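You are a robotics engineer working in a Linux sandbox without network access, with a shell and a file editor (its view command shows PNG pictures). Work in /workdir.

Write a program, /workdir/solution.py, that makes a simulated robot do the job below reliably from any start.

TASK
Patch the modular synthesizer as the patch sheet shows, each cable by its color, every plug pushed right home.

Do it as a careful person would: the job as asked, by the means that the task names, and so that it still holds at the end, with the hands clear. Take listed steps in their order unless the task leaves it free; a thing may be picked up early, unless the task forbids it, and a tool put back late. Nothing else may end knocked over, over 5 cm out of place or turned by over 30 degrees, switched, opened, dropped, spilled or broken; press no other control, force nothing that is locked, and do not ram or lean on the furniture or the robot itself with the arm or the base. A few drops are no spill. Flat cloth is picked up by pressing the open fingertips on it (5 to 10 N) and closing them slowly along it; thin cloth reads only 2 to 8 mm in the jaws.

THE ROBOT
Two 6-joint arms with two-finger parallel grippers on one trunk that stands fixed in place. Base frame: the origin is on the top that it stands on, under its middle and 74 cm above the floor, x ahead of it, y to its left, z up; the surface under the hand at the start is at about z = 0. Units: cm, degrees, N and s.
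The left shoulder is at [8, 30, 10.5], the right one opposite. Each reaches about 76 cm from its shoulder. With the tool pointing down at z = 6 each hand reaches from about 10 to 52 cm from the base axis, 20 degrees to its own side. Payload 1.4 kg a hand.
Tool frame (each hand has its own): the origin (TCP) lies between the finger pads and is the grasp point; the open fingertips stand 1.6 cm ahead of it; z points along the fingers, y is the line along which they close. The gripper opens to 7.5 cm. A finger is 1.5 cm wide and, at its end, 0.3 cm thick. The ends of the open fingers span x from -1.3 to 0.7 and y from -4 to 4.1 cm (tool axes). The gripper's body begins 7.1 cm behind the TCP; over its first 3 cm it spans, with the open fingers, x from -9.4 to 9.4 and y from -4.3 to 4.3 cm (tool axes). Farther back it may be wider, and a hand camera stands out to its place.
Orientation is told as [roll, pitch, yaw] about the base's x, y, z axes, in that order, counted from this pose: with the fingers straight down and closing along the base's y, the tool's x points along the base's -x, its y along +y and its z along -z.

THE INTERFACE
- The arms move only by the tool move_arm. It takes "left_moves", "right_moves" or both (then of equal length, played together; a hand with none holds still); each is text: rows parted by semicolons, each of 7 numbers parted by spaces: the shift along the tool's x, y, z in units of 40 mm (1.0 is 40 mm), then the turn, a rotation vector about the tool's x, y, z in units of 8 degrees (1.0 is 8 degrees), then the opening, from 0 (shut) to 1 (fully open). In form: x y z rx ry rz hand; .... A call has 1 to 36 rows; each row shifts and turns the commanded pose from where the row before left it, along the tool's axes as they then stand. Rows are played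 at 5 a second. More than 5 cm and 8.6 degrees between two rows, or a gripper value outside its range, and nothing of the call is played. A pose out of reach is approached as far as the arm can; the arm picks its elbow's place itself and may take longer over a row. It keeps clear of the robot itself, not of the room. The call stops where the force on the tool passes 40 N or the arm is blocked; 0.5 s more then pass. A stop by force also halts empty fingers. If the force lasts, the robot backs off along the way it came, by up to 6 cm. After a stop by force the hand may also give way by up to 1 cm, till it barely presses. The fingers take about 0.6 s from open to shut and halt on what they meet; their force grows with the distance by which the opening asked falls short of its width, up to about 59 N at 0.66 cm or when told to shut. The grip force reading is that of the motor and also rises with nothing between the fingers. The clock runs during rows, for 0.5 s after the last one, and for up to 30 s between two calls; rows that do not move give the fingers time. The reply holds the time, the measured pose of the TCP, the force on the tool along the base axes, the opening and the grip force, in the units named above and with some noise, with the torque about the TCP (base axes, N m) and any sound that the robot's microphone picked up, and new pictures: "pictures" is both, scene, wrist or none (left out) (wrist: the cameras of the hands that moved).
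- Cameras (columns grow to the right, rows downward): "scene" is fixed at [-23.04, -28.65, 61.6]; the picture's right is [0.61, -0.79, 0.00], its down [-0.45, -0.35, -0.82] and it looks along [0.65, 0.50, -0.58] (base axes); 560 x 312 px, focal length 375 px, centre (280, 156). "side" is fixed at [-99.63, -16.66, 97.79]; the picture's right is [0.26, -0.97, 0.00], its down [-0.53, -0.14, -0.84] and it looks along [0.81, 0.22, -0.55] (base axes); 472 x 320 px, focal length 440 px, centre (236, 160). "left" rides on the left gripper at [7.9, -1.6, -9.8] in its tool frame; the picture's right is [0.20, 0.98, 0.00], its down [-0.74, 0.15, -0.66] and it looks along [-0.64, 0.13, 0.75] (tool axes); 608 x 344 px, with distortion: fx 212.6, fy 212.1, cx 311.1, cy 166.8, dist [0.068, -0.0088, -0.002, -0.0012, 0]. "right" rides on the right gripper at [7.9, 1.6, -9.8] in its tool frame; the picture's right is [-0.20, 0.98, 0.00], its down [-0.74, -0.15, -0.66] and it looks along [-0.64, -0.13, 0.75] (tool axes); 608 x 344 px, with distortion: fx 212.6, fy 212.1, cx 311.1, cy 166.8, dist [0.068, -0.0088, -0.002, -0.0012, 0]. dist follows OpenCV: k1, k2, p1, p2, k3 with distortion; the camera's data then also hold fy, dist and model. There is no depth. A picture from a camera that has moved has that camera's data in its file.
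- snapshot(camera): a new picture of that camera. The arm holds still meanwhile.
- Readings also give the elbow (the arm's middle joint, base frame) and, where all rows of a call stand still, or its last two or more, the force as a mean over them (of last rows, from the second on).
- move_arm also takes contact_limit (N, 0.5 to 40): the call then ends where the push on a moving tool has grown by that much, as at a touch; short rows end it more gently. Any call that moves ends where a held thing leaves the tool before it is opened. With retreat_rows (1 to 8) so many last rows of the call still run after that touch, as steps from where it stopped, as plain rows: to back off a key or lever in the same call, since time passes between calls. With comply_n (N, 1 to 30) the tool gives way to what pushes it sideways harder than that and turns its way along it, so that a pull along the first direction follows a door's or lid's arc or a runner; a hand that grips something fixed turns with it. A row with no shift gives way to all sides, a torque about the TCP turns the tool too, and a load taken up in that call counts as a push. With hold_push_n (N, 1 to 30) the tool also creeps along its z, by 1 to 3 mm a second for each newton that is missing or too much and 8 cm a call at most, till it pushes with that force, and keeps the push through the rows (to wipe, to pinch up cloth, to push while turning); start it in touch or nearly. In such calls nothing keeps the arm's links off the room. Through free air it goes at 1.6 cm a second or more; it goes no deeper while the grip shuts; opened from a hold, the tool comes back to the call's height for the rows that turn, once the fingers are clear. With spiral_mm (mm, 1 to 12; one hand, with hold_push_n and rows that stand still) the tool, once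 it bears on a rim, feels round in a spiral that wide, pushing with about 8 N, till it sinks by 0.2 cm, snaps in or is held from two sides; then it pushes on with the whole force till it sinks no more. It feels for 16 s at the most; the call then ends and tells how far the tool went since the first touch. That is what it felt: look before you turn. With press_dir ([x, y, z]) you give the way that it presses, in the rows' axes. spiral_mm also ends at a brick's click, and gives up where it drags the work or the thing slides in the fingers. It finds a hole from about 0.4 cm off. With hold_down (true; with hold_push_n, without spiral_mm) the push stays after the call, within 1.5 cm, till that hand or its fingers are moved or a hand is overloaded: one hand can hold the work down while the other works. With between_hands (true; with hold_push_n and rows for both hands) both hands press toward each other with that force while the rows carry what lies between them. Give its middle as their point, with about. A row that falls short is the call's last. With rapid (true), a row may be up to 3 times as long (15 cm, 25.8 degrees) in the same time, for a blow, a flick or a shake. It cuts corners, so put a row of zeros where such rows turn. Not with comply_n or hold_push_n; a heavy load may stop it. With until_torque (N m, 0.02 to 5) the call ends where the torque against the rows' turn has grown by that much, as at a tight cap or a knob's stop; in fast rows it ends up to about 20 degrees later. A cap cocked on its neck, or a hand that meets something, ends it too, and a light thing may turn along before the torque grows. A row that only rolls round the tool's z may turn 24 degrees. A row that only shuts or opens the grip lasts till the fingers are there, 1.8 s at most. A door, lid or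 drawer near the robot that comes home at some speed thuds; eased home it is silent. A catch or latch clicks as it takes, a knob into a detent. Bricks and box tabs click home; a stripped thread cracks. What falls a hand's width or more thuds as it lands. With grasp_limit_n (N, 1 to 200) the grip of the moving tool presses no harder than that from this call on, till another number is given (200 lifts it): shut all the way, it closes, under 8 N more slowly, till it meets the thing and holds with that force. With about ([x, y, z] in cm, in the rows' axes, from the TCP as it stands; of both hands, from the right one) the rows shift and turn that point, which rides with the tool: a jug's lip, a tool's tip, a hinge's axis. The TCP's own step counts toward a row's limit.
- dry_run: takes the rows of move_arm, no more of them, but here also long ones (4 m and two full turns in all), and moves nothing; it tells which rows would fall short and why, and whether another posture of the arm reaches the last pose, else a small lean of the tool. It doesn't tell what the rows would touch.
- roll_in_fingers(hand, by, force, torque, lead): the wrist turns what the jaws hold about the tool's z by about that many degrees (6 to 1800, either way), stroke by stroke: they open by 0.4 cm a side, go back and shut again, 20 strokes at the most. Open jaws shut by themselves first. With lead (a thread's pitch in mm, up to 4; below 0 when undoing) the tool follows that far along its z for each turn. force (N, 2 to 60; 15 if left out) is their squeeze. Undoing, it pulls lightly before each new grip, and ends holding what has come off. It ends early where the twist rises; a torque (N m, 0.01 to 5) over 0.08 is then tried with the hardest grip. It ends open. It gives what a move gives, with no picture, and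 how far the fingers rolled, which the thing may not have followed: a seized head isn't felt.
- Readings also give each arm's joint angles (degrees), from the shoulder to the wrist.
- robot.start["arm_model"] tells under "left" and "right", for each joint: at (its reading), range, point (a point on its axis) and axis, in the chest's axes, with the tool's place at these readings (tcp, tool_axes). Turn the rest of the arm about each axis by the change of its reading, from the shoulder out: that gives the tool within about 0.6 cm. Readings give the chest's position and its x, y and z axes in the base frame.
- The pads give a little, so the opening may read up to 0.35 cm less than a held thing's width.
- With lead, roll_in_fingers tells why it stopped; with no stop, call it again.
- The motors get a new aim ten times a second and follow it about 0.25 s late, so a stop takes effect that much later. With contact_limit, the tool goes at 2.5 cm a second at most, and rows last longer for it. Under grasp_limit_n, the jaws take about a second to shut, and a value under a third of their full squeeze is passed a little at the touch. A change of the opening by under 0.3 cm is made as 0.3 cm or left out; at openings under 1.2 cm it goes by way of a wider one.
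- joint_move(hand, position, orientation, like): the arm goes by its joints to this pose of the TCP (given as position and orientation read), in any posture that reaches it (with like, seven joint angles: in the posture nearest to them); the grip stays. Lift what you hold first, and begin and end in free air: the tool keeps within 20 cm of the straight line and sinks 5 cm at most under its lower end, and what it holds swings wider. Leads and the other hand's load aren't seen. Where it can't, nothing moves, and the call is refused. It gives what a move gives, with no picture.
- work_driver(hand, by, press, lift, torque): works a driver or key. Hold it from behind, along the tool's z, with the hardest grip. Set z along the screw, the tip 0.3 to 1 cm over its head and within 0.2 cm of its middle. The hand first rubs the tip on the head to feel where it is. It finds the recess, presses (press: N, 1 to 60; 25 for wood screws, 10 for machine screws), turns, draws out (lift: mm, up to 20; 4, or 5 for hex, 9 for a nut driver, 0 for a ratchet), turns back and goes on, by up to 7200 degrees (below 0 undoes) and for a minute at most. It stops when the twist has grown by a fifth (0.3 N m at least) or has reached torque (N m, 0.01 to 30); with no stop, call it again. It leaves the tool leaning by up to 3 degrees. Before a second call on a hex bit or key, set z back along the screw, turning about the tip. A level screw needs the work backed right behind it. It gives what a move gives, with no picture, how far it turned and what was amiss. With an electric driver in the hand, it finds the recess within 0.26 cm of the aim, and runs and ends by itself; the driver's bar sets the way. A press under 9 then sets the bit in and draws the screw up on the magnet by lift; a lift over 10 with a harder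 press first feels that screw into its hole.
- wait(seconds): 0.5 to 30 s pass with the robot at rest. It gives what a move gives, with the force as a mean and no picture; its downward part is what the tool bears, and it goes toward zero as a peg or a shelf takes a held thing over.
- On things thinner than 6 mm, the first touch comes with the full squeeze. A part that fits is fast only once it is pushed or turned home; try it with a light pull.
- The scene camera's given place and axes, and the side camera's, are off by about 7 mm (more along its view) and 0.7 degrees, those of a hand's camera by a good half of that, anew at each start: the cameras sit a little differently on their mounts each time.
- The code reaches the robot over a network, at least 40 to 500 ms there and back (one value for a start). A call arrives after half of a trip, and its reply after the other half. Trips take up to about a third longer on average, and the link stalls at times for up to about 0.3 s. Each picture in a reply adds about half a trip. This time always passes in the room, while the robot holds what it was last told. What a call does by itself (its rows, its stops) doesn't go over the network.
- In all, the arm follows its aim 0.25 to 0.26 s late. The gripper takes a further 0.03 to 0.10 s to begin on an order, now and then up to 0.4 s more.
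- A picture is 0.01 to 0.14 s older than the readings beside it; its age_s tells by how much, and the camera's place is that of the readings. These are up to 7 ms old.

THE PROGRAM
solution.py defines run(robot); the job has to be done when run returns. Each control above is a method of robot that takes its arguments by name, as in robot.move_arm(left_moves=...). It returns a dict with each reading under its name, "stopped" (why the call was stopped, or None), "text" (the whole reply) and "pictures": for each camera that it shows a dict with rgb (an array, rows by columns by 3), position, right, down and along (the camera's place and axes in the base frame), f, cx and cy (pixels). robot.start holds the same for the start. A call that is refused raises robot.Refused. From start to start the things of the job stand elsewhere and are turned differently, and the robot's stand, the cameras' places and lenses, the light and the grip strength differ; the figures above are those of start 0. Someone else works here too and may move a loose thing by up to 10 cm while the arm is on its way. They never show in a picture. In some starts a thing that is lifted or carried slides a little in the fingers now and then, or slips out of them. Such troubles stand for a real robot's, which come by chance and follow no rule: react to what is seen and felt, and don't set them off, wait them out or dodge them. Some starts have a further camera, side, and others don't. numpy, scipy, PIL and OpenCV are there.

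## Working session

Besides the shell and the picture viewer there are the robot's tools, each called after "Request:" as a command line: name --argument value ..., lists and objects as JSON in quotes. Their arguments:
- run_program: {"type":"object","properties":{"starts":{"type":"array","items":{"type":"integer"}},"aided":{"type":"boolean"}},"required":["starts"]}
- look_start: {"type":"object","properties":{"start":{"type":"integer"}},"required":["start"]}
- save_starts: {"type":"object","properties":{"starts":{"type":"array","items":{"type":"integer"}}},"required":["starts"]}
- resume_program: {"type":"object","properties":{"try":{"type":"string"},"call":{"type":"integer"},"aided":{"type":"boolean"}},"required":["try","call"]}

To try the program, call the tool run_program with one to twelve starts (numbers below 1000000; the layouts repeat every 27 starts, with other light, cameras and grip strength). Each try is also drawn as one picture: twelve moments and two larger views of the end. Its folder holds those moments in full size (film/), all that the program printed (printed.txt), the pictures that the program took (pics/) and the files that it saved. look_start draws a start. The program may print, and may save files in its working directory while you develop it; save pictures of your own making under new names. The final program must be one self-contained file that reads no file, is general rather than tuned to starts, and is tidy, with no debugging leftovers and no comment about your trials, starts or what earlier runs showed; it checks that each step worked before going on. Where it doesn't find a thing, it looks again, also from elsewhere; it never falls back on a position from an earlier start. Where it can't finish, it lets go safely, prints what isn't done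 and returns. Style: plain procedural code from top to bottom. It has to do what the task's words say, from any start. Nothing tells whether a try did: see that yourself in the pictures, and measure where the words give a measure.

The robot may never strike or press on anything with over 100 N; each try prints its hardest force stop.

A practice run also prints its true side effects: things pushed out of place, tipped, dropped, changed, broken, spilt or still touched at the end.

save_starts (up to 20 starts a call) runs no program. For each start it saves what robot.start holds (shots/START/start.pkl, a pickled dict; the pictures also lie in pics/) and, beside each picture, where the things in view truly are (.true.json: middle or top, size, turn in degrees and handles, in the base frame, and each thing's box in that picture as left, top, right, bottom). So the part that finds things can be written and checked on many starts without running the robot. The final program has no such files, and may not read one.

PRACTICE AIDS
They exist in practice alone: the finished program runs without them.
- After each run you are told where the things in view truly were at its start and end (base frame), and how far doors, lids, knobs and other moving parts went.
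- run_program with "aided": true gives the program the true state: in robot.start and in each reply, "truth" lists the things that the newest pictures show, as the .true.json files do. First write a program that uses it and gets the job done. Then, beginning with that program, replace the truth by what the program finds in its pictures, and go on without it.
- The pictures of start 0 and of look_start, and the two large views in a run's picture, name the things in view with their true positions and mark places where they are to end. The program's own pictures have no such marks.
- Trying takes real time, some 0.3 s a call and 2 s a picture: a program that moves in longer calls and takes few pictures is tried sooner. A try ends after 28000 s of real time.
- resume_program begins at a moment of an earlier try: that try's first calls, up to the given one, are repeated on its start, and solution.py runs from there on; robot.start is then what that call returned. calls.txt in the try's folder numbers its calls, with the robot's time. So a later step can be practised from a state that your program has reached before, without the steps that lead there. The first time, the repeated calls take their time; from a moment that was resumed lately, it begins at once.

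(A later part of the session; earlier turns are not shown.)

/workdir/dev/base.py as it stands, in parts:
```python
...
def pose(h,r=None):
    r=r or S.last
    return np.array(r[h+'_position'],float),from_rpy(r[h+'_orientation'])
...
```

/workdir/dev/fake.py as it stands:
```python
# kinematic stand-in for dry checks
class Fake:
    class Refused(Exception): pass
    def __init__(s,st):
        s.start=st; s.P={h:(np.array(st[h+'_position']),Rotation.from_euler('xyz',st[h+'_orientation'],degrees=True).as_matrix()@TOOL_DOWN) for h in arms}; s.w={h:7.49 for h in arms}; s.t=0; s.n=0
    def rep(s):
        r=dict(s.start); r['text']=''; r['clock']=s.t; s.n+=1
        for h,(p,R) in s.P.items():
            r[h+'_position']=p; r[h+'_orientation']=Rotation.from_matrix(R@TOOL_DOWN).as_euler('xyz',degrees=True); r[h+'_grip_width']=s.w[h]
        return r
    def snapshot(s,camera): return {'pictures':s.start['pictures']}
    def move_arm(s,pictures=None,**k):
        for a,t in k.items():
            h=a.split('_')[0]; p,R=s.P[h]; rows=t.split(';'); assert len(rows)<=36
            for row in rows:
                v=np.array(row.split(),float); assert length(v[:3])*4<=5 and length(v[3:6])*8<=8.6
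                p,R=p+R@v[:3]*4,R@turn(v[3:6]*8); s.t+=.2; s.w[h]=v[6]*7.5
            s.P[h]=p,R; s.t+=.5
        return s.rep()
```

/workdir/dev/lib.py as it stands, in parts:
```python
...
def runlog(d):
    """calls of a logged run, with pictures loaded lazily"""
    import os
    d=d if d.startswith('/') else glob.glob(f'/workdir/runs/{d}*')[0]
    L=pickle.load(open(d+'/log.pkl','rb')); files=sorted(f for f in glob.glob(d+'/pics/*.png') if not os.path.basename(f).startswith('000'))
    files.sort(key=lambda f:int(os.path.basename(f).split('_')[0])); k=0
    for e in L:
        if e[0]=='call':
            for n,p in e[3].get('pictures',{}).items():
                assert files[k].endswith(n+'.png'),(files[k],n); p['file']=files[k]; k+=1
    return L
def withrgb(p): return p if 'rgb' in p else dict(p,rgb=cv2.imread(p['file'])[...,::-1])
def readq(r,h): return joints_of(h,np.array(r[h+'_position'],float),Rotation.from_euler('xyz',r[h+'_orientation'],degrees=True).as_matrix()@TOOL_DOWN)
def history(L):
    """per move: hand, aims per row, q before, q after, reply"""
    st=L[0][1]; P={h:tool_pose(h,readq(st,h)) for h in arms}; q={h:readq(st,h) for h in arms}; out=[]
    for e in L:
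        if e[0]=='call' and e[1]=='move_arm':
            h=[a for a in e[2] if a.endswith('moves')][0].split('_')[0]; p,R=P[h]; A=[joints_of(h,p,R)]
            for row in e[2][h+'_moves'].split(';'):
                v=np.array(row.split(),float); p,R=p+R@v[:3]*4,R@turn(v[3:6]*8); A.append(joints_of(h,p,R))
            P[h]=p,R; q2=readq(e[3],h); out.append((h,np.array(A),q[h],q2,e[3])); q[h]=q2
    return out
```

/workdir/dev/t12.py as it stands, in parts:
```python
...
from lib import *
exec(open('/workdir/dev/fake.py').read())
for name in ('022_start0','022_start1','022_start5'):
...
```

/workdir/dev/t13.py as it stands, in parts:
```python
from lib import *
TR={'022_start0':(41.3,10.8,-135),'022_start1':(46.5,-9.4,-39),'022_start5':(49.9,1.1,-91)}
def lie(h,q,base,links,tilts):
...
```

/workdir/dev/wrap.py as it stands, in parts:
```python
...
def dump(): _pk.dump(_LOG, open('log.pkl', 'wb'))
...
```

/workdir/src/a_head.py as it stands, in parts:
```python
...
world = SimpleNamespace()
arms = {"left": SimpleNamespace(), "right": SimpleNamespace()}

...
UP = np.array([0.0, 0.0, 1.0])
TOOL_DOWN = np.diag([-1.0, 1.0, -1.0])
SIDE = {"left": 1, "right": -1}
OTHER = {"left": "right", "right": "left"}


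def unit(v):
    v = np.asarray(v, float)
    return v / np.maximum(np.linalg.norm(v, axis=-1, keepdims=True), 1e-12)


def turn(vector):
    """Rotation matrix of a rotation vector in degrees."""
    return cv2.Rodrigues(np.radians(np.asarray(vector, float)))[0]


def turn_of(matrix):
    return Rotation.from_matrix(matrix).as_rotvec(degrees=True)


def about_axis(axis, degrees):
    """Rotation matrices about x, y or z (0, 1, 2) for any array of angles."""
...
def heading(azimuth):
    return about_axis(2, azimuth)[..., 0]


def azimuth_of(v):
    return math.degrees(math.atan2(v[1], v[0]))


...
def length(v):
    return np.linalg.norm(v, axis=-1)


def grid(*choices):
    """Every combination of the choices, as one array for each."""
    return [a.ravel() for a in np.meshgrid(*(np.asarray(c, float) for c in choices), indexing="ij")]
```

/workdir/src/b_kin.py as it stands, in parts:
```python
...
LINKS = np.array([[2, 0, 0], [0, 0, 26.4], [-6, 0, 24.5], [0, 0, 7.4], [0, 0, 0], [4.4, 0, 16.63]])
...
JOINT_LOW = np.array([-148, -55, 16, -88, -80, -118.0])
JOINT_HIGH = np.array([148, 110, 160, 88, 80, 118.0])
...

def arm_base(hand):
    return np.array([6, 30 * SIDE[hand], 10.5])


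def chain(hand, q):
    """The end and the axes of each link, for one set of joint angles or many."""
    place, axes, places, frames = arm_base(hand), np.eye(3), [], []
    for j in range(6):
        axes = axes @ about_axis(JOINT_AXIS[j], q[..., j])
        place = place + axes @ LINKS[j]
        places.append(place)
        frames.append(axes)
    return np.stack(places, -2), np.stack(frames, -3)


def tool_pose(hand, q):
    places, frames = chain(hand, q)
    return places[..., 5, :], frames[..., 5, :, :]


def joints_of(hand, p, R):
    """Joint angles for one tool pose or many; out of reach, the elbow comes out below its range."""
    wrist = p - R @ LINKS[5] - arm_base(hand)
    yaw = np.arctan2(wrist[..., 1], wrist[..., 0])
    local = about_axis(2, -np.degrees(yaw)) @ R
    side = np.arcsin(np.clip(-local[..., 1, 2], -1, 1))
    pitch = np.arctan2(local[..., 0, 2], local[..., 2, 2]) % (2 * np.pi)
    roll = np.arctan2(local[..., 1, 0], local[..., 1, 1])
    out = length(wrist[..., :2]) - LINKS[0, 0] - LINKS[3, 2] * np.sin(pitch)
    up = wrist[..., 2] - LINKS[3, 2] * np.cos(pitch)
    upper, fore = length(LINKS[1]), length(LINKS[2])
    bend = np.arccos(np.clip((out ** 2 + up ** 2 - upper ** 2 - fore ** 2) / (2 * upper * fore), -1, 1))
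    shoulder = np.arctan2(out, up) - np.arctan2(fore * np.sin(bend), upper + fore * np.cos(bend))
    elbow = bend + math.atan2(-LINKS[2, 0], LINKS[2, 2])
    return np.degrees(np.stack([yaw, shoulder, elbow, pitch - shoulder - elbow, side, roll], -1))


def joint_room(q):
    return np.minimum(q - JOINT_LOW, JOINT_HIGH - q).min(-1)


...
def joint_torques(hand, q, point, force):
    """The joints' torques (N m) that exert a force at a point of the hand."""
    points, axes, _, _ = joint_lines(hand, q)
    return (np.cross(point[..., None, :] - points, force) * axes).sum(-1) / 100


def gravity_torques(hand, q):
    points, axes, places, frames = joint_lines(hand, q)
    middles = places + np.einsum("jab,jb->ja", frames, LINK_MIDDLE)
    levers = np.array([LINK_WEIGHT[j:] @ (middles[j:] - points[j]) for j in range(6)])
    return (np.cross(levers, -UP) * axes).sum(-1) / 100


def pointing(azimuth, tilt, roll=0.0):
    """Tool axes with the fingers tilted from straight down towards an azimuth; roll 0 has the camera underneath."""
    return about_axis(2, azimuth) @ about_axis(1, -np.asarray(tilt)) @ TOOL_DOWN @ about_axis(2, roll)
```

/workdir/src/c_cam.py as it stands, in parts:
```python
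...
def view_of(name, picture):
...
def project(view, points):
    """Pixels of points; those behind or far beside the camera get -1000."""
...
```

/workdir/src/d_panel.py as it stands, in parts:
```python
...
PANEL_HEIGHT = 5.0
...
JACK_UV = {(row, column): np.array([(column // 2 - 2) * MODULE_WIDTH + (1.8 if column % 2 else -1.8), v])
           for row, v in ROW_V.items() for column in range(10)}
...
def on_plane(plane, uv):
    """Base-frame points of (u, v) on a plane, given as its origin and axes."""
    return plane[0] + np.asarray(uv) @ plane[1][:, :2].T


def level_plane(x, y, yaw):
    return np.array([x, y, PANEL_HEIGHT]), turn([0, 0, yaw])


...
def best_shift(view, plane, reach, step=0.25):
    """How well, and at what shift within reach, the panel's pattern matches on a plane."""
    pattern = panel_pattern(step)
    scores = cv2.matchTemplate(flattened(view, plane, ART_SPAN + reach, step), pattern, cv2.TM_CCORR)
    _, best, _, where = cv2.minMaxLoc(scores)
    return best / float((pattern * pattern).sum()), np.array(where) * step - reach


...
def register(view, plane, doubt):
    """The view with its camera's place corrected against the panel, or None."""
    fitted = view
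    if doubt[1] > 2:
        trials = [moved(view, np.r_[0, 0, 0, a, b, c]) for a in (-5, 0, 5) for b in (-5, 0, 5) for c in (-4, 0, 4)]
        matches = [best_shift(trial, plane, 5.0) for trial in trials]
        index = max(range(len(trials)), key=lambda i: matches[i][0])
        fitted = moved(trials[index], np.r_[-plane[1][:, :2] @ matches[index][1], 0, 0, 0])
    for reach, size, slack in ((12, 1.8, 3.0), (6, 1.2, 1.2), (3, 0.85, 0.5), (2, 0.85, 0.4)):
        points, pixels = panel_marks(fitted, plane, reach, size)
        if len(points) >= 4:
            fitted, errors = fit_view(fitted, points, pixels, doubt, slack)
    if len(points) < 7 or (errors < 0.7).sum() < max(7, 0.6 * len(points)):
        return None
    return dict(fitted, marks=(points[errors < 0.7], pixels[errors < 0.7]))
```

View /workdir/view/m.png

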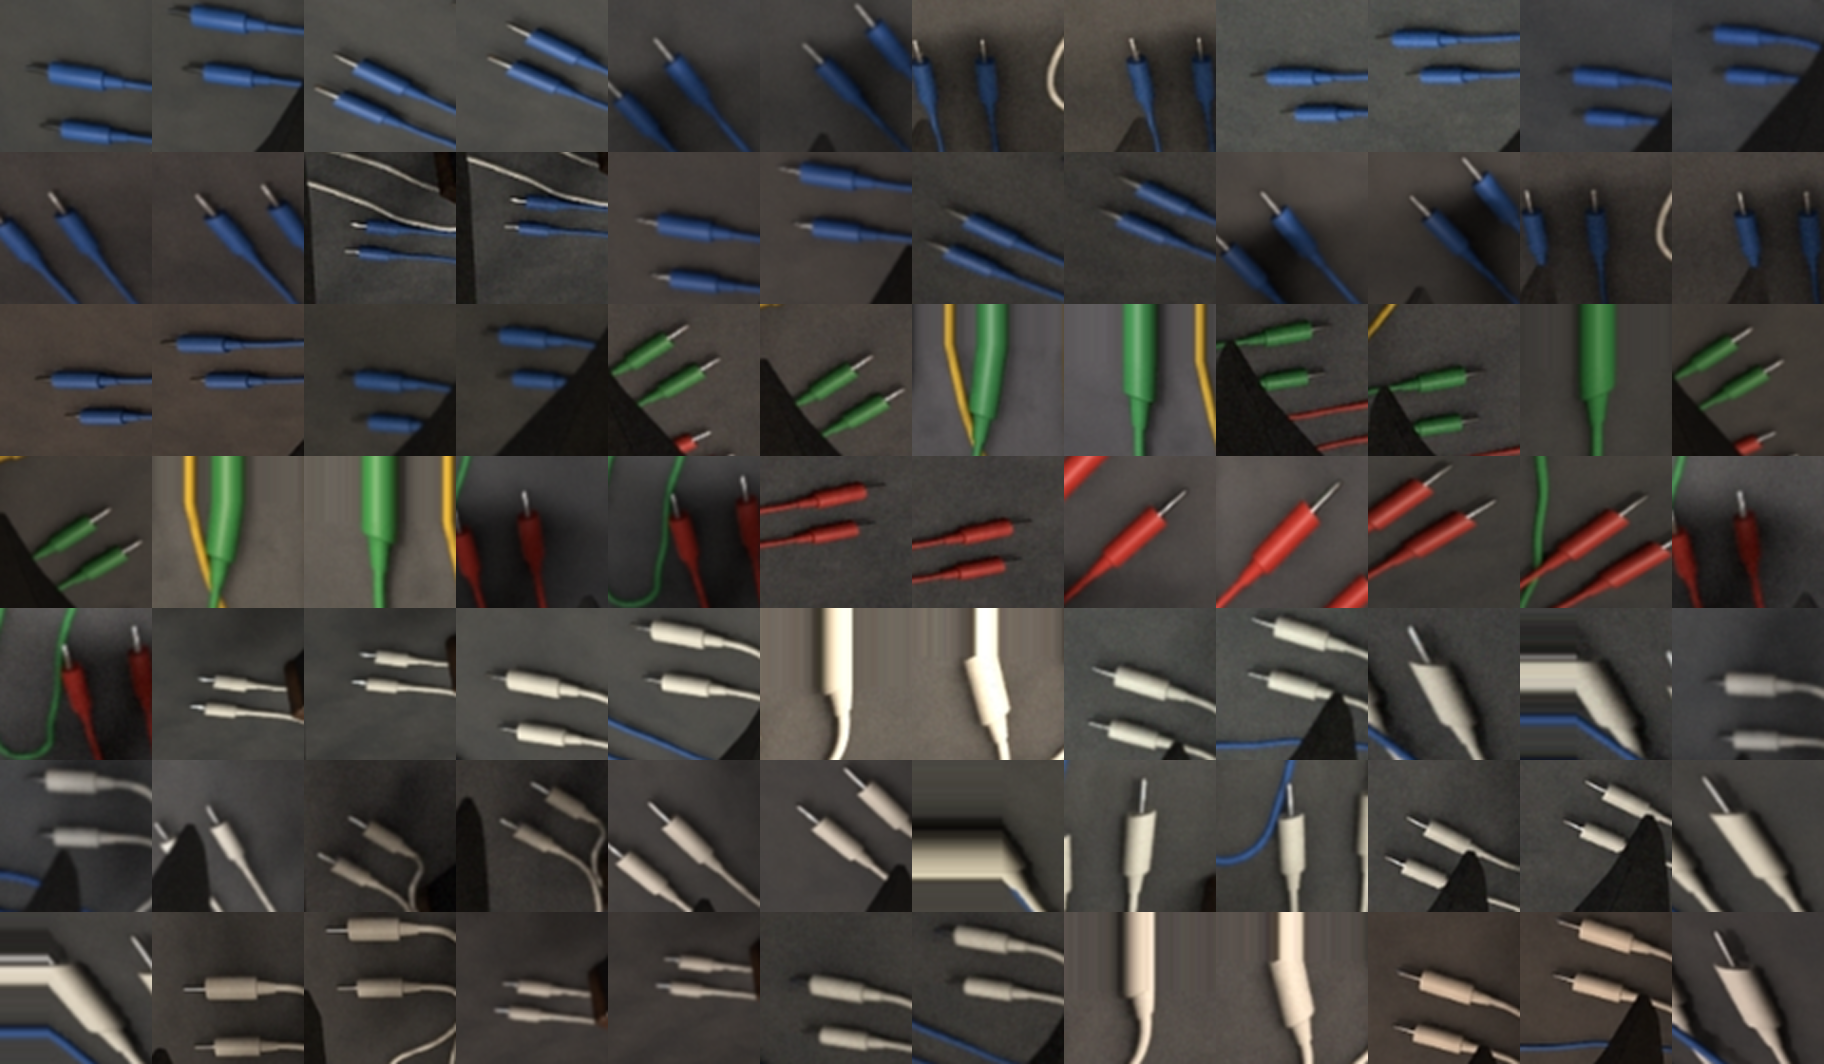

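```bash
cd /workdir && mkdir -p old && cp src/*.py old/ && python3 - <<'E'
import re
def sub(f,*pairs):
    s=open(f).read()
    for a,b in pairs:
        assert a in s,(f,a); s=s.replace(a,b)
    open(f,'w').write(s)
sub('src/a_head.py',('arms = {"left": SimpleNamespace(), "right": SimpleNamespace()}','LEFT, RIGHT = ARMS = SimpleNamespace(name="left", side=1), SimpleNamespace(name="right", side=-1)'),
 ('SIDE = {"left": 1, "right": -1}\nOTHER = {"left": "right", "right": "left"}\n',''))
sub('src/b_kin.py',('''def arm_base(hand):
    return np.array([6, 30 * SIDE[hand], 10.5])


''',''),('arm_base(hand), np.eye(3), [], []','arm.base, arm.axes, [], []'),
 ('wrist = p - R @ LINKS[5] - arm_base(hand)','wrist = (p - R @ LINKS[5] - arm.base) @ arm.axes'),('local = about_axis(2, -np.degrees(yaw)) @ R','local = about_axis(2, -np.degrees(yaw)) @ arm.axes.T @ R'),('(hand, ','(arm, '))
E
cat > src/e_room.py <<'E'
# ---------------------------------------------------------------- keeping clear of things

# A finger's sections in tool axes: z, the x of its rear edge, its thickness.
FINGER = ((1.5, -0.3, 0.25), (0.7, -1.5, 0.4), (-0.3, -2.3, 0.55), (-1.4, -3.1, 0.75), (-3.2, -4.3, 1.55), (-5.3, -5.5, 2.4))
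FINGER_FRONT = 0.35
FULL_GAP = 7.5
# Balls around the arm's links: the link, a place in its axes counted from its end, a radius with some to spare.
ARM_BALLS = np.array([(1, 0, 0, -13, 5), (1, 0, 0, 0, 5.5), (2, 0, 0, -24, 5), (2, 0, 0, -16, 4.5), (2, 0, 0, -8, 4.5),
                      (2, 0, 0, 0, 5), (3, -5.5, 0, 0, 4.2), (3, 0, 0, 0, 4.2)])


def other(arm):
    return RIGHT if arm is LEFT else LEFT


@lru_cache(maxsize=128)
def hand_balls(side, gap):
    """Balls (x, y, z, radius) in tool axes that stand for the fingers, and those for the rest of the hand."""
    fingers = [(x, sign * (gap + thick) / 2, z - min(thick / 2, 0.2), thick / 2) for z, rear, thick in FINGER
               for x in (FINGER_FRONT - thick / 2, rear + thick / 2) for sign in (1, -1)]
    body = [(x, y, -8.3, 2.1) for x in (-7.6, -4.2, -0.8) for y in (-2.7, 0, 2.7)]
    body += [(-9.1, y, -6.9, 0.8) for y in (-3.6, 0, 3.6)] + [(-4.4, 0, -12.3, 3.8)]
    camera = [(x, -1.6 * side * x / 8.5, -10.9, r) for x, r in ((1.5, 1.1), (3.5, 1.1), (5.5, 1.1), (8.5, 2.0))]
    return np.array(fingers), np.array(body + camera)


def robot_balls(arm, q, gap):
    """Centres and radii of the balls of the fingers, the hand and the arm, in this order."""
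    places, frames = chain(arm, q)
    own = np.vstack(hand_balls(arm.side, round(gap, 1)))
    links = ARM_BALLS[:, 0].astype(int)
    on_hand = places[..., 5:, :] + own[:, :3] @ np.swapaxes(frames[..., 5, :, :], -1, -2)
    on_arm = places[..., links, :] + np.einsum("...kab,kb->...ka", frames[..., links, :, :], ARM_BALLS[:, 1:4])
    return np.float32(np.concatenate([on_hand, on_arm], -2)), np.float32(np.r_[own[:, 3], ARM_BALLS[:, 4]])


def box_distance(local, low, high):
    excess = [np.maximum(low[k] - local[..., k], local[..., k] - high[k]) for k in range(3)]
    outside = np.sqrt(sum(np.maximum(e, 0) ** 2 for e in excess))
    return outside + np.minimum(np.maximum(np.maximum(excess[0], excess[1]), excess[2]), 0)


def rod_distance(points, start, end):
    offsets, way = points - np.float32(start), np.float32(end) - np.float32(start)
    along, span = offsets @ way, float(way @ way) + 1e-9
    share = np.clip(along / span, 0, 1)
    return np.sqrt(np.maximum(np.einsum("...a,...a", offsets, offsets) - share * (2 * along - share * span), 0))


def in_axes(plane, points):
    return (points - np.float32(plane[0])) @ np.float32(plane[1])


def synth_distance(points):
    local = in_axes(world.panel, points)
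    case = box_distance(local, (-20.3, -6.8, -9), (20.3, 6.8, 0))
    return np.minimum(case, box_distance(local, (-18, 4.1, -9), (18, 5.9, 1.5)))


def room_distance(points, wall):
    """Distance to the synthesizer, the sheet and the wall behind it, and the robot's pole."""
    local = in_axes(world.room, points)
    leaning = in_axes(((0, 7.5, -PANEL_HEIGHT), about_axis(0, -31)), local)
    return np.minimum.reduce([synth_distance(points), wall - local[..., 1],
                              box_distance(leaning, (-24, 0, -10), (24, 30, 32)),
                              rod_distance(points, (0, 0, 0), (0, 0, 7)) - 5.2,
                              rod_distance(points, (0, 0, 7), (-13, 0, 60)) - 3.5])


def arm_rods(arm):
    """An arm as obstacles for the other, generously."""
    places, frames = chain(arm, arm.q)
    tool = places[5] + np.array([[-1, 0, -1], [-4.4, 0, -8], [8.5, 0, -10.7]]) @ frames[5].T
    return [(arm.base * [1, 1, 0], arm.base, 7), (places[0], places[1], 7), (places[1], places[2], 9),
            (places[2], tool[1], 10), (tool[1], tool[0], 7.5), (tool[1], tool[2], 4)]


def jack_place(jack):
    return on_plane(world.panel, JACK_UV[jack])


def standing_rods(skip=None):
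    """The plugs that stand in their jacks, as obstacles."""
    return [(jack_place(jack), jack_place(jack) + UP * 3.4, 0.6) for jack in world.filled if jack != skip]


def clearance(arm, q, gap, rods, on_table=False):
    """The least distance of the arm to the room and to rods, for one posture or many."""
    centres, radii = robot_balls(arm, q, gap)
    height = centres[..., 2].copy()
    height[..., :4 * len(FINGER)] += 9 * on_table
    distance = np.minimum(room_distance(centres, arm.wall), height)
    for start, end, radius in rods:
        distance = np.minimum(distance, rod_distance(centres, start, end) - radius)
    hand = slice(0, -len(ARM_BALLS))
    own_base = rod_distance(centres[..., hand, :], arm.base * [1, 1, 0], arm.base + UP * 3) - 7 - radii[hand]
    wrist_out = ((centres[..., -1, :] - arm.base) * heading(q[..., 0])).sum(-1) - 4
    return np.minimum.reduce([(distance - radii).min(-1), own_base.min(-1), wrist_out])


def among_cords(arm, q):
    """How deep the hand is in the space where cords lie or arch over the panel."""
    p = tool_pose(arm, q)[0]
    depth = (10 if arm.held is None else 20) - p[..., 2]
    if world.filled:
        depth = np.maximum(depth, -box_distance(in_axes(world.panel, p), (-27, -16, -20), (27, 14, 18)))
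    return np.maximum(depth, 0)


def effort(a, b):
    """The rows that a joint move takes, roughly."""
    return length((b - a) * [0.22, 0.2, 0.17, 0.12, 0.12, 0.12])


def between(a, b, count):
    return a + (b - a) * np.linspace(0, 1, count + 1)[1:, None]


def waypoints(arm, ends):
    """Postures that a way between two ends might lead through."""
    p, R = tool_pose(arm, ends)
    inward = unit((arm.base - p) * [1, 1, 0])
    raised = [joints_of(arm, p + UP * up + inward * back, R) for up, back in ((6, 0), (12, 0), (12, 8), (20, 4), (6, 10))]
    tucked = [ends * [1, 0, 0, 0, 0.5, 0.5] + [0, *bend, 0, 0] for bend in ((-15, 85, 75), (-35, 110, 60), (0, 60, 75))]
    strewn = world.dice.uniform(ends.min(0) - 35, ends.max(0) + 35, (30, 6))
    return np.clip(np.vstack([*raised, *tucked, strewn]), JOINT_LOW + 4, JOINT_HIGH - 4)


def plan_path(arm, start, goal):
    """Postures that lead from start to goal clear of everything and, where it can be done, of the cords."""
    ends, rods = np.array([start, goal]), standing_rods() + arm_rods(other(arm))
    margins = np.minimum(clearance(arm, ends, arm.width, rods) - 0.4, 2.5)
    vias = waypoints(arm, ends)
    nodes = np.vstack([ends, vias[clearance(arm, vias, arm.width, rods) > 2.5]])
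    steps = effort(nodes[:, None], nodes)
    sweep = nodes[:, None, None] + (nodes - nodes[:, None])[:, :, None] * np.linspace(0.1, 0.9, 5)[:, None]
    costs = steps * (1 + 0.35 * among_cords(arm, sweep).mean(-1)) + 1.5
    checked = set()
    while True:
        total, after = dijkstra(costs, indices=1, return_predecessors=True)
        if np.isinf(total[0]):
            return None
        route = [0]
        while route[-1] != 1:
            route.append(after[route[-1]])
        unchecked = [edge for edge in zip(route, route[1:]) if edge not in checked]
        if not unchecked:
            return list(nodes[route[1:]])
        a, b = unchecked[0]
        checked.add((a, b))
        path = between(nodes[a], nodes[b], int(steps[a, b] * 2.5) + 2)
        wanted = np.minimum(margins[:, None] + 0.3 * effort(ends[:, None], path), 2.5).min(0)
        if (clearance(arm, path, arm.width, rods) < wanted).any():
            costs[a, b] = costs[b, a] = 0


E
cat > src/f_calib.py <<'E'
# ---------------------------------------------------------------- calibration
# A Kalman filter holds the panel's x, y and yaw and, for each arm, how the truth differs from the readings: for each
# joint an offset, its give under load, its backlash and a passing error; then the camera's mount and the arm's base.

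PASSING = np.array([0.1, 0.1, 0.12, 0.25, 0.25, 0.25])
ARM_GUESS = np.r_[[0] * 6, 0, 0.02, 0.04, 0.16, 0.3, 0.1, 0.13, 0, 0, 0.2, 0.13, 0.13, [0] * 17]
ARM_DOUBT = np.r_[1, 1, 1, 3, 2, 2.5, 0.01, 0.03, 0.04, 0.1, 0.3, 0.2, [0.08] * 6, PASSING, [0.25] * 3, [0.3] * 3,
                  1.2, 1.2, 0.3, 0.6, 0.6]
JOINT_PART, PASSING_PART, MOUNT_PART, BASE_PART = slice(0, 24), slice(18, 24), slice(24, 30), slice(30, 35)


def set_state(state):
    world.state = state
    world.panel = level_plane(*state[:3])
    for arm in ARMS:
        mount, base = state[arm.states[MOUNT_PART]], state[arm.states[BASE_PART]]
        arm.base, arm.axes = arm.drawn.base + base[:3], turn([*base[3:], 0])
        arm.mount = arm.drawn.mount[0] + mount[:3], turn(mount[3:]) @ arm.drawn.mount[1]


def joint_terms(arm, q, way):
    load = gravity_torques(arm, q)
    return np.hstack([np.eye(6), np.diag(load), np.diag(np.clip(load / 0.15 - way, -1, 1)), np.eye(6)])


def true_joints(arm):
    return arm.q + joint_terms(arm, arm.q, arm.way) @ world.state[arm.states[JOINT_PART]]


def as_read(arm, q):
    """The readings at which the arm, coming from where it is, has a true posture."""
    way = np.clip(arm.way + (q - true_joints(arm)) / 0.08, -1, 1)
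    return q - joint_terms(arm, q + arm.q - true_joints(arm), way) @ world.state[arm.states[JOINT_PART]]


def true_pose(arm):
    return tool_pose(arm, true_joints(arm))


def hand_camera(arm):
    p, R = true_pose(arm)
    return {"p": p + R @ arm.mount[0], "R": R @ arm.mount[1]}


def forget_passing(arm, travelled):
    kept, fresh = np.ones(len(world.state)), np.zeros(len(world.state))
    kept[arm.states[PASSING_PART]] = np.exp(-travelled / 8 - travelled.sum() / 60 - 0.01)
    fresh[arm.states[PASSING_PART]] = PASSING ** 2
    world.doubt = world.doubt * np.outer(kept, kept) + np.diag(fresh * (1 - kept ** 2))
    world.state = world.state * kept


def learn_from(arm, view):
    """Updates the filter with the panel's marks in a hand camera's view."""
    uv, pixels = view["marks"]
    prior = world.state
    probed = np.r_[0:3, arm.states[:6], arm.states[MOUNT_PART], arm.states[BASE_PART]]
    spread = np.eye(len(prior))[probed]
    spread[3:9, arm.states[JOINT_PART]] = joint_terms(arm, arm.q, arm.way)

    def expected(state):
        set_state(state)
        return project(dict(view, **hand_camera(arm)), on_plane(world.panel, uv)).ravel()

    state = prior
    for _ in range(2):
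        now = expected(state)
        slopes = np.column_stack([expected(state + step) - now for step in np.eye(len(prior))[probed] * 0.01]) @ spread / 0.01
        gain = np.linalg.solve(slopes @ world.doubt @ slopes.T + 0.4 ** 2 * np.eye(len(now)), slopes @ world.doubt).T
        state = prior + gain @ (pixels.ravel() - now + slopes @ (state - prior))
    set_state(state)
    world.doubt = world.doubt - gain @ slopes @ world.doubt
    world.doubt = (world.doubt + world.doubt.T) / 2


E
rm src/f_move.py src/g_calib.py
cat > src/g_move.py <<'E'
# ---------------------------------------------------------------- moving

FRICTION = np.array([0.35, 1.3, 1.1, 1.35, 1.1, 1.1])  # degrees by which a joint trails its aim, to begin with
FINE = np.array([0.06, 0.06, 0.08, 0.12, 0.12, 0.3])  # degrees within which a joint counts as there


def take_reply(reply):
    world.reply = reply
    for arm in ARMS:
        R = Rotation.from_euler("xyz", reply[f"{arm.name}_orientation"], degrees=True).as_matrix() @ TOOL_DOWN
        q = joints_of(arm.drawn, np.array(reply[f"{arm.name}_position"], float), R)
        if arm.q is not None:
            forget_passing(arm, np.maximum(np.abs(q - arm.q) - 0.1, 0))
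        arm.q, arm.width = q, reply[f"{arm.name}_grip_width"]


def rows_between(arm, a, b, speed):
    """Postures from a to b, close enough for one row each."""
    count = 1
    while True:
        path = between(a, b, count)
        p, R = tool_pose(arm, np.vstack([a, path]))
        turned = length(turn_of(np.swapaxes(R[:-1], 1, 2) @ R[1:]))
        excess = max(length(np.diff(p, axis=0)).max() / 4.6, turned.max() / 8.2) / speed
        if excess <= 1:
            return list(path)
        count = max(count + 1, int(count * excess))


def play(arm, aims, speed=1.0, picture=False):
    """Commands the joints through aims; tells whether all of it was played."""
    aims = [arm.aim, *np.clip(aims, JOINT_LOW - [0, 25, 0, 0, 6, 0], JOINT_HIGH + [0, 0, 0, 0, 6, 0])]
    path = [q for a, b in zip(aims, aims[1:]) for q in rows_between(arm, a, b, speed)]
    world.heard = ""
    while path:
        part, path = path[:36], path[36:]
        p, R = tool_pose(arm, np.array([arm.aim, *part]))
        shifts = np.einsum("nab,na->nb", R[:-1], np.diff(p, axis=0)) / 4
        turns = turn_of(np.swapaxes(R[:-1], 1, 2) @ R[1:]) / 8
        rows = "; ".join(" ".join(f"{x:.5f}" for x in (*s, *t, arm.gap / FULL_GAP)) for s, t in zip(shifts, turns))
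        reply = world.robot.move_arm(**{f"{arm.name}_moves": rows}, pictures="wrist" if picture and not path else "none")
        take_reply(reply)
        world.heard += str(reply.get("heard") or "")
        arm.aim = part[-1]
        if reply["stopped"] or "out of reach" in reply["text"]:
            arm.aim, arm.in_step = arm.q, False
            return False
    return True


def get_in_step(arm):
    """After a stop the robot's commanded pose isn't known exactly; a joint move sets it anew."""
    if arm.in_step:
        return
    q = np.clip(arm.q, JOINT_LOW + 1, JOINT_HIGH - 1)
    p, R = tool_pose(arm.drawn, q)
    orientation = Rotation.from_matrix(R @ TOOL_DOWN).as_euler("xyz", degrees=True)
    try:
        take_reply(world.robot.joint_move(hand=arm.name, position=p.tolist(), orientation=orientation.tolist(),
                                          like=list(world.reply[f"{arm.name}_joint angles"])))
        arm.aim, arm.in_step = q, True
    except world.robot.Refused:
        pass


def at_ease(arm, q):
    """The aim at which the joints stay at the readings q."""
    return q + arm.lag.mean(0)


def follow(arm, path, speed=1.0, picture=False, learn=True):
    """Leads the joints' readings along path, with each aim ahead by what the joint's friction takes."""
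    start, at, way, aims = arm.q, arm.q, np.zeros(6), [at_ease(arm, arm.q)]
    for q in path:
        moving = np.abs(q - at) > FINE
        way = np.where(moving, np.sign(q - at), way)
        lag = np.where(way > 0, arm.lag[1], arm.lag[0])
        if np.abs(q - at).max() > 4:
            aims.append(np.where(moving, at + lag, aims[-1]))
        aims.append(np.where(moving, q + lag, aims[-1]))
        arm.way = np.clip(arm.way + np.where(moving, q - at, 0) / 0.15, -1, 1)
        at = np.where(moving, q, at)
    if not play(arm, [*aims[1:], aims[-1], aims[-1], at_ease(arm, path[-1])], speed, picture):
        raise RuntimeError("the arm was stopped")
    if learn:
        stuck = np.abs(arm.q - start) < np.minimum(FINE, np.abs(at - start) / 2)
        change = 0.7 * np.clip(at - arm.q + 0.1 * way * stuck, -0.5, 0.5)
        arm.lag = np.clip(arm.lag + change * [way < 0, way > 0], [-2.5 * FRICTION, -FRICTION], [FRICTION, 2.5 * FRICTION])


def line_to(arm, p, R):
    """Readings along the straight way of the tool from where it is to a true pose."""
    here, axes = true_pose(arm)
    swing = turn_of(R @ axes.T)
    shares = between(0, 1, int(max(length(p - here) / 1.2, length(swing) / 4)) + 1)
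    path = joints_of(arm, here + (p - here) * shares, np.array([turn(swing * s) for s in shares]) @ axes)
    if joint_room(path[-1]) < -1:
        raise RuntimeError("a pose is out of reach")
    return [as_read(arm, q) for q in path]


def nudge(arm, point, shift, picture=False):
    """Shifts a point of the hand a little, by the three joints that do it most finely."""
    joints = [1, 3, 4]
    reach = np.array([joint_torques(arm, true_joints(arm), point, axis)[joints] for axis in np.eye(3)]) * np.radians(100)
    change = np.zeros(6)
    change[joints] = np.linalg.solve(reach.T @ reach + 1e-4 * np.eye(3), reach.T @ shift)
    follow(arm, [as_read(arm, true_joints(arm) + change)], picture=picture)


def grip(arm, gap, picture=False):
    arm.gap = gap
    play(arm, [arm.aim], picture=picture)


def travel(arm, goals, picture=False):
    """Goes through free air to the first of the true postures that there is a way to, and returns its index."""
    get_in_step(arm)
    for index, goal in enumerate(goals):
        path = plan_path(arm, true_joints(arm), goal)
        if path:
            follow(arm, [as_read(arm, q) for q in path], picture=picture)
            return index
    raise RuntimeError("found no free way")


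def park(arm):
    """Folds an arm away from the work."""
    yaw, shoulder, elbow, pitch = grid(np.arange(-75, 91, 15) * arm.side, (-45, -25), (80, 95, 110), (55, 80))
    q = np.column_stack([yaw, shoulder, elbow, pitch, 0 * yaw, 0 * yaw])
    away = np.minimum(length((tool_pose(arm, q)[0] - on_plane(world.panel, (0, -15)))[:, :2]), 60)
    cramped = np.maximum(4 - clearance(arm, q, arm.width, arm_rods(other(arm))), 0)
    travel(arm, q[np.argsort(10 * cramped + among_cords(arm, q) + 0.4 * effort(q, arm.q) - away)[:60]])
    arm.parked = True


def take_turn(arm):
    """Only one arm works at a time."""
    if not other(arm).parked:
        park(other(arm))
    arm.parked = False


E
cat > src/h_look.py <<'E'
# ---------------------------------------------------------------- looking

def hand_outline(arm, view):
    """Where in its own camera's picture the hand is not."""
    own = dict(view, p=arm.mount[0], R=arm.mount[1])
    free = np.ones(view["grey"].shape, np.uint8)
    shapes = [[(x, y, z) for x in (-4, 1.2) for y in np.linspace(-4.7, 4.7, 7) for z in (-6.0, -8.5)]]
    for sign, pair in product((1, -1), zip(FINGER, FINGER[1:] + ((-6.9, -5.5, 2.4),))):
        shapes.append([(x, sign * (arm.width / 2 + y), z) for z, rear, thick in pair for x in (FINGER_FRONT, rear) for y in (0, thick)])
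    for shape in shapes:
        cv2.fillConvexPoly(free, cv2.convexHull(np.round(project(own, shape)).astype(np.int32)), 0)
    return cv2.erode(free, np.ones((3, 3), np.uint8))


def snapshot(name):
    return view_of(name, world.robot.snapshot(camera=name)["pictures"][name])


def hand_view(arm):
    """What the hand's camera shows now, from where the filter believes it to be."""
    picture = world.reply["pictures"].get(arm.name)
    view = dict(view_of(arm.name, picture) if picture else snapshot(arm.name), **hand_camera(arm))
    return dict(view, free=hand_outline(arm, view))


def see(arm):
    """The hand camera's view; where it shows the panel, the calibration is brought up to date with it."""
    view = hand_view(arm)
    fitted = register(view, world.panel, (0.5, 1.0) if arm.calibrated else (3, 5))
    if fitted is None:
        return view
    learn_from(arm, fitted)
    arm.calibrated = True
    return dict(fitted, **hand_camera(arm))


def find_panel(view):
    """How well the panel matches where it matches best, all over the table, and its x, y and yaw there."""
    matches = [(*best_shift(view, level_plane(45, -8, yaw), 35, 0.5), yaw) for yaw in range(-165, -14, 3)]
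    score, shift, yaw = max(matches, key=lambda match: match[0])
    return score, np.r_[on_plane(level_plane(45, -8, yaw), shift)[:2], yaw]


def look_postures(arm, target, distances, elevations):
    """Postures, and the camera's places, from which it has the target in the free part of its picture."""
    bearing = azimuth_of(target - arm.base)
    distance, elevation, azimuth, spin = grid(distances, elevations, bearing + np.arange(0, 360, 30), np.arange(0, 360, 30))
    sight = pointing(azimuth, 90 - elevation, spin)
    R = sight @ about_axis(1, 20)
    place = target - sight[..., 2] * distance[:, None]
    q = joints_of(arm, place - R @ arm.mount[0], R)
    fit = np.flatnonzero(joint_room(q) > 8)
    fit = fit[clearance(arm, q[fit], arm.width, standing_rods()) > 3]
    return q[fit], place[fit]


E
python3 - <<'E'
s=open('/workdir/src/d_panel.py').read()
s=s.replace('return dict(fitted, marks=(points[errors < 0.7], pixels[errors < 0.7]))','return dict(fitted, marks=(((points - plane[0]) @ plane[1])[errors < 0.7, :2], pixels[errors < 0.7]))')
open('/workdir/src/d_panel.py','w').write(s)
s=open('/workdir/dev/lib.py').read()
s=s[:s.index('def readq')]+'''def replay(name,upto=10**9):
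    """runs the filter over a logged run; yields (call number, view, reply)"""
    L=runlog(name); begin(Fake(L[0][1])); n=0
    for e in L[1:]:
        if e[0]!='call': continue
        n+=1; r=e[3]
        if n>upto: return
        if 'clock' in r:
            before=[a.q for a in ARMS]; take_reply(dict(r,pictures={}))
            for a,b in zip(ARMS,before): a.way=np.clip(a.way+(a.q-b)/0.3,-1,1)
        for a in ARMS:
            if a.name in r.get('pictures',{}):
                world.reply['pictures']={a.name:withrgb(r['pictures'][a.name])}; yield n,a,r
exec(open('/workdir/dev/fake.py').read())
'''
open('/workdir/dev/lib.py','w').write(s)
s=open('/workdir/dev/fake.py').read()
s=s.replace('for h in arms','for h in ("left","right")')
open('/workdir/dev/fake.py','w').write(s)
E
cat > src/x_start.py <<'E'
# ---------------------------------------------------------------- the job

def begin(robot):
    """Takes stock of the robot and finds the panel in the fixed cameras' pictures."""
    world.robot, world.dice, world.filled, world.balance = robot, np.random.default_rng(1), {}, {}
    for index, arm in enumerate(ARMS):
        arm.drawn = SimpleNamespace(base=np.array([6, 30 * arm.side, 10.5]), axes=np.eye(3))
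        arm.states = 3 + index * len(ARM_DOUBT) + np.arange(len(ARM_DOUBT))
        arm.q, arm.held, arm.parked, arm.in_step, arm.calibrated = None, None, False, True, False
        arm.lag, arm.way = np.array([-FRICTION, FRICTION]), np.zeros(6)
    take_reply(robot.start)
    for arm in ARMS:
        p, R = tool_pose(arm.drawn, arm.q)
        view = view_of(arm.name, robot.start["pictures"][arm.name])
        arm.drawn.mount = (view["p"] - p) @ R, R.T @ view["R"]
        arm.aim, arm.gap = arm.q, min(arm.width, FULL_GAP)
    fixed = [view_of(name, picture) for name, picture in robot.start["pictures"].items() if name in ("scene", "side")]
    _, place = max((find_panel(view) for view in fixed), key=lambda match: match[0])
    set_state(np.r_[place, ARM_GUESS, ARM_GUESS])
    world.doubt = np.diag(np.r_[3, 3, 2.5, ARM_DOUBT, ARM_DOUBT] ** 2)
    world.room = world.panel
    for arm in ARMS:
        centres, radii = robot_balls(arm, arm.q, FULL_GAP)
        arm.wall = max(21.0, float((in_axes(world.room, centres)[:, 1] + radii).max()))


E
cat > dev/t15.py <<'E'
from lib import *
for name in ('022_start0','022_start1','022_start5'):
    E=[]; V=[]; t=time.time()
    for n,a,r in replay(name):
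        before=hand_camera(a); v=see(a); V.append((n,{k:x for k,x in v.items() if k not in('grey','rgb')},r['pictures'][a.name]['file'],r.get('truth')))
        if 'marks' not in v: print(n,'no'); continue
        E.append(np.r_[v['p']-before['p'],turn_of(v['R']@before['R'].T)])
    E=np.array(E); print(name,world.state[:3],'first',np.abs(E[1:6]).max(0),'later',E[8:46].std(0),(time.time()-t)/len(V))
    for a in ARMS: print(world.state[a.states][[*range(6),*range(24,35)]], np.sqrt(np.diag(world.doubt))[a.states][24:30])
    pickle.dump((V,world.state),open(name+'.pkl','wb'))
E
cd dev && python3 t15.py
```

```text
022_start0 [  40.53   10.56 -135.52] first [0.23 0.14 0.25 0.52 0.16 0.45] later [0.02 0.03 0.04 0.09 0.11 0.1 ] 0.18005122156704173
[-0.25  0.22  0.13  1.68  0.33 -0.8  -0.26 -0.05  0.06  0.4  -0.02  0.01  0.42  0.02 -0.12  0.27 -0.7 ] [0.03 0.06 0.05 0.06 0.07 0.29]
[ 0.49  0.37 -0.26  2.16  3.36  2.53 -0.31 -0.54  0.03  0.13 -0.16  0.19 -0.19  0.1  -0.22  0.35 -0.58] [0.04 0.07 0.09 0.08 0.1  0.29]
022_start1 [ 45.79  -9.81 -39.08] first [0.14 0.36 0.22 0.46 0.14 0.66] later [0.05 0.05 0.05 0.13 0.12 0.16] 0.18060262543814523
[ 0.41  0.01 -0.16  2.68  1.36 -1.17  0.05  0.37  0.31  0.14 -0.34 -0.15  0.59  0.07 -0.36 -0.06 -0.31] [0.03 0.07 0.09 0.08 0.1  0.29]
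[-0.09  0.5   0.4  -0.65  0.35 -3.51 -0.24 -0.21  0.11 -0.41  0.07 -0.   -0.7   0.04  0.17 -0.18 -0.97] [0.03 0.06 0.05 0.05 0.07 0.29]
022_start5 [ 49.39   1.52 -90.48] first [0.29 0.17 0.24 0.84 0.4  0.86] later [0.05 0.06 0.08 0.12 0.15 0.11] 0.18996585096631732
[ 0.67  0.87 -0.28  5.17  0.18  0.93  0.36 -0.14 -0.02 -0.06 -0.1   0.04  1.42  0.   -0.24 -0.06 -0.6 ] [0.02 0.07 0.06 0.05 0.06 0.29]
[ 0.52  0.42 -0.   -3.1   0.46 -0.87  0.1  -0.08 -0.35  0.14 -0.59  0.02 -1.3   0.08  0.32 -0.08 -0.53] [0.04 0.07 0.1  0.07 0.09 0.29]
```

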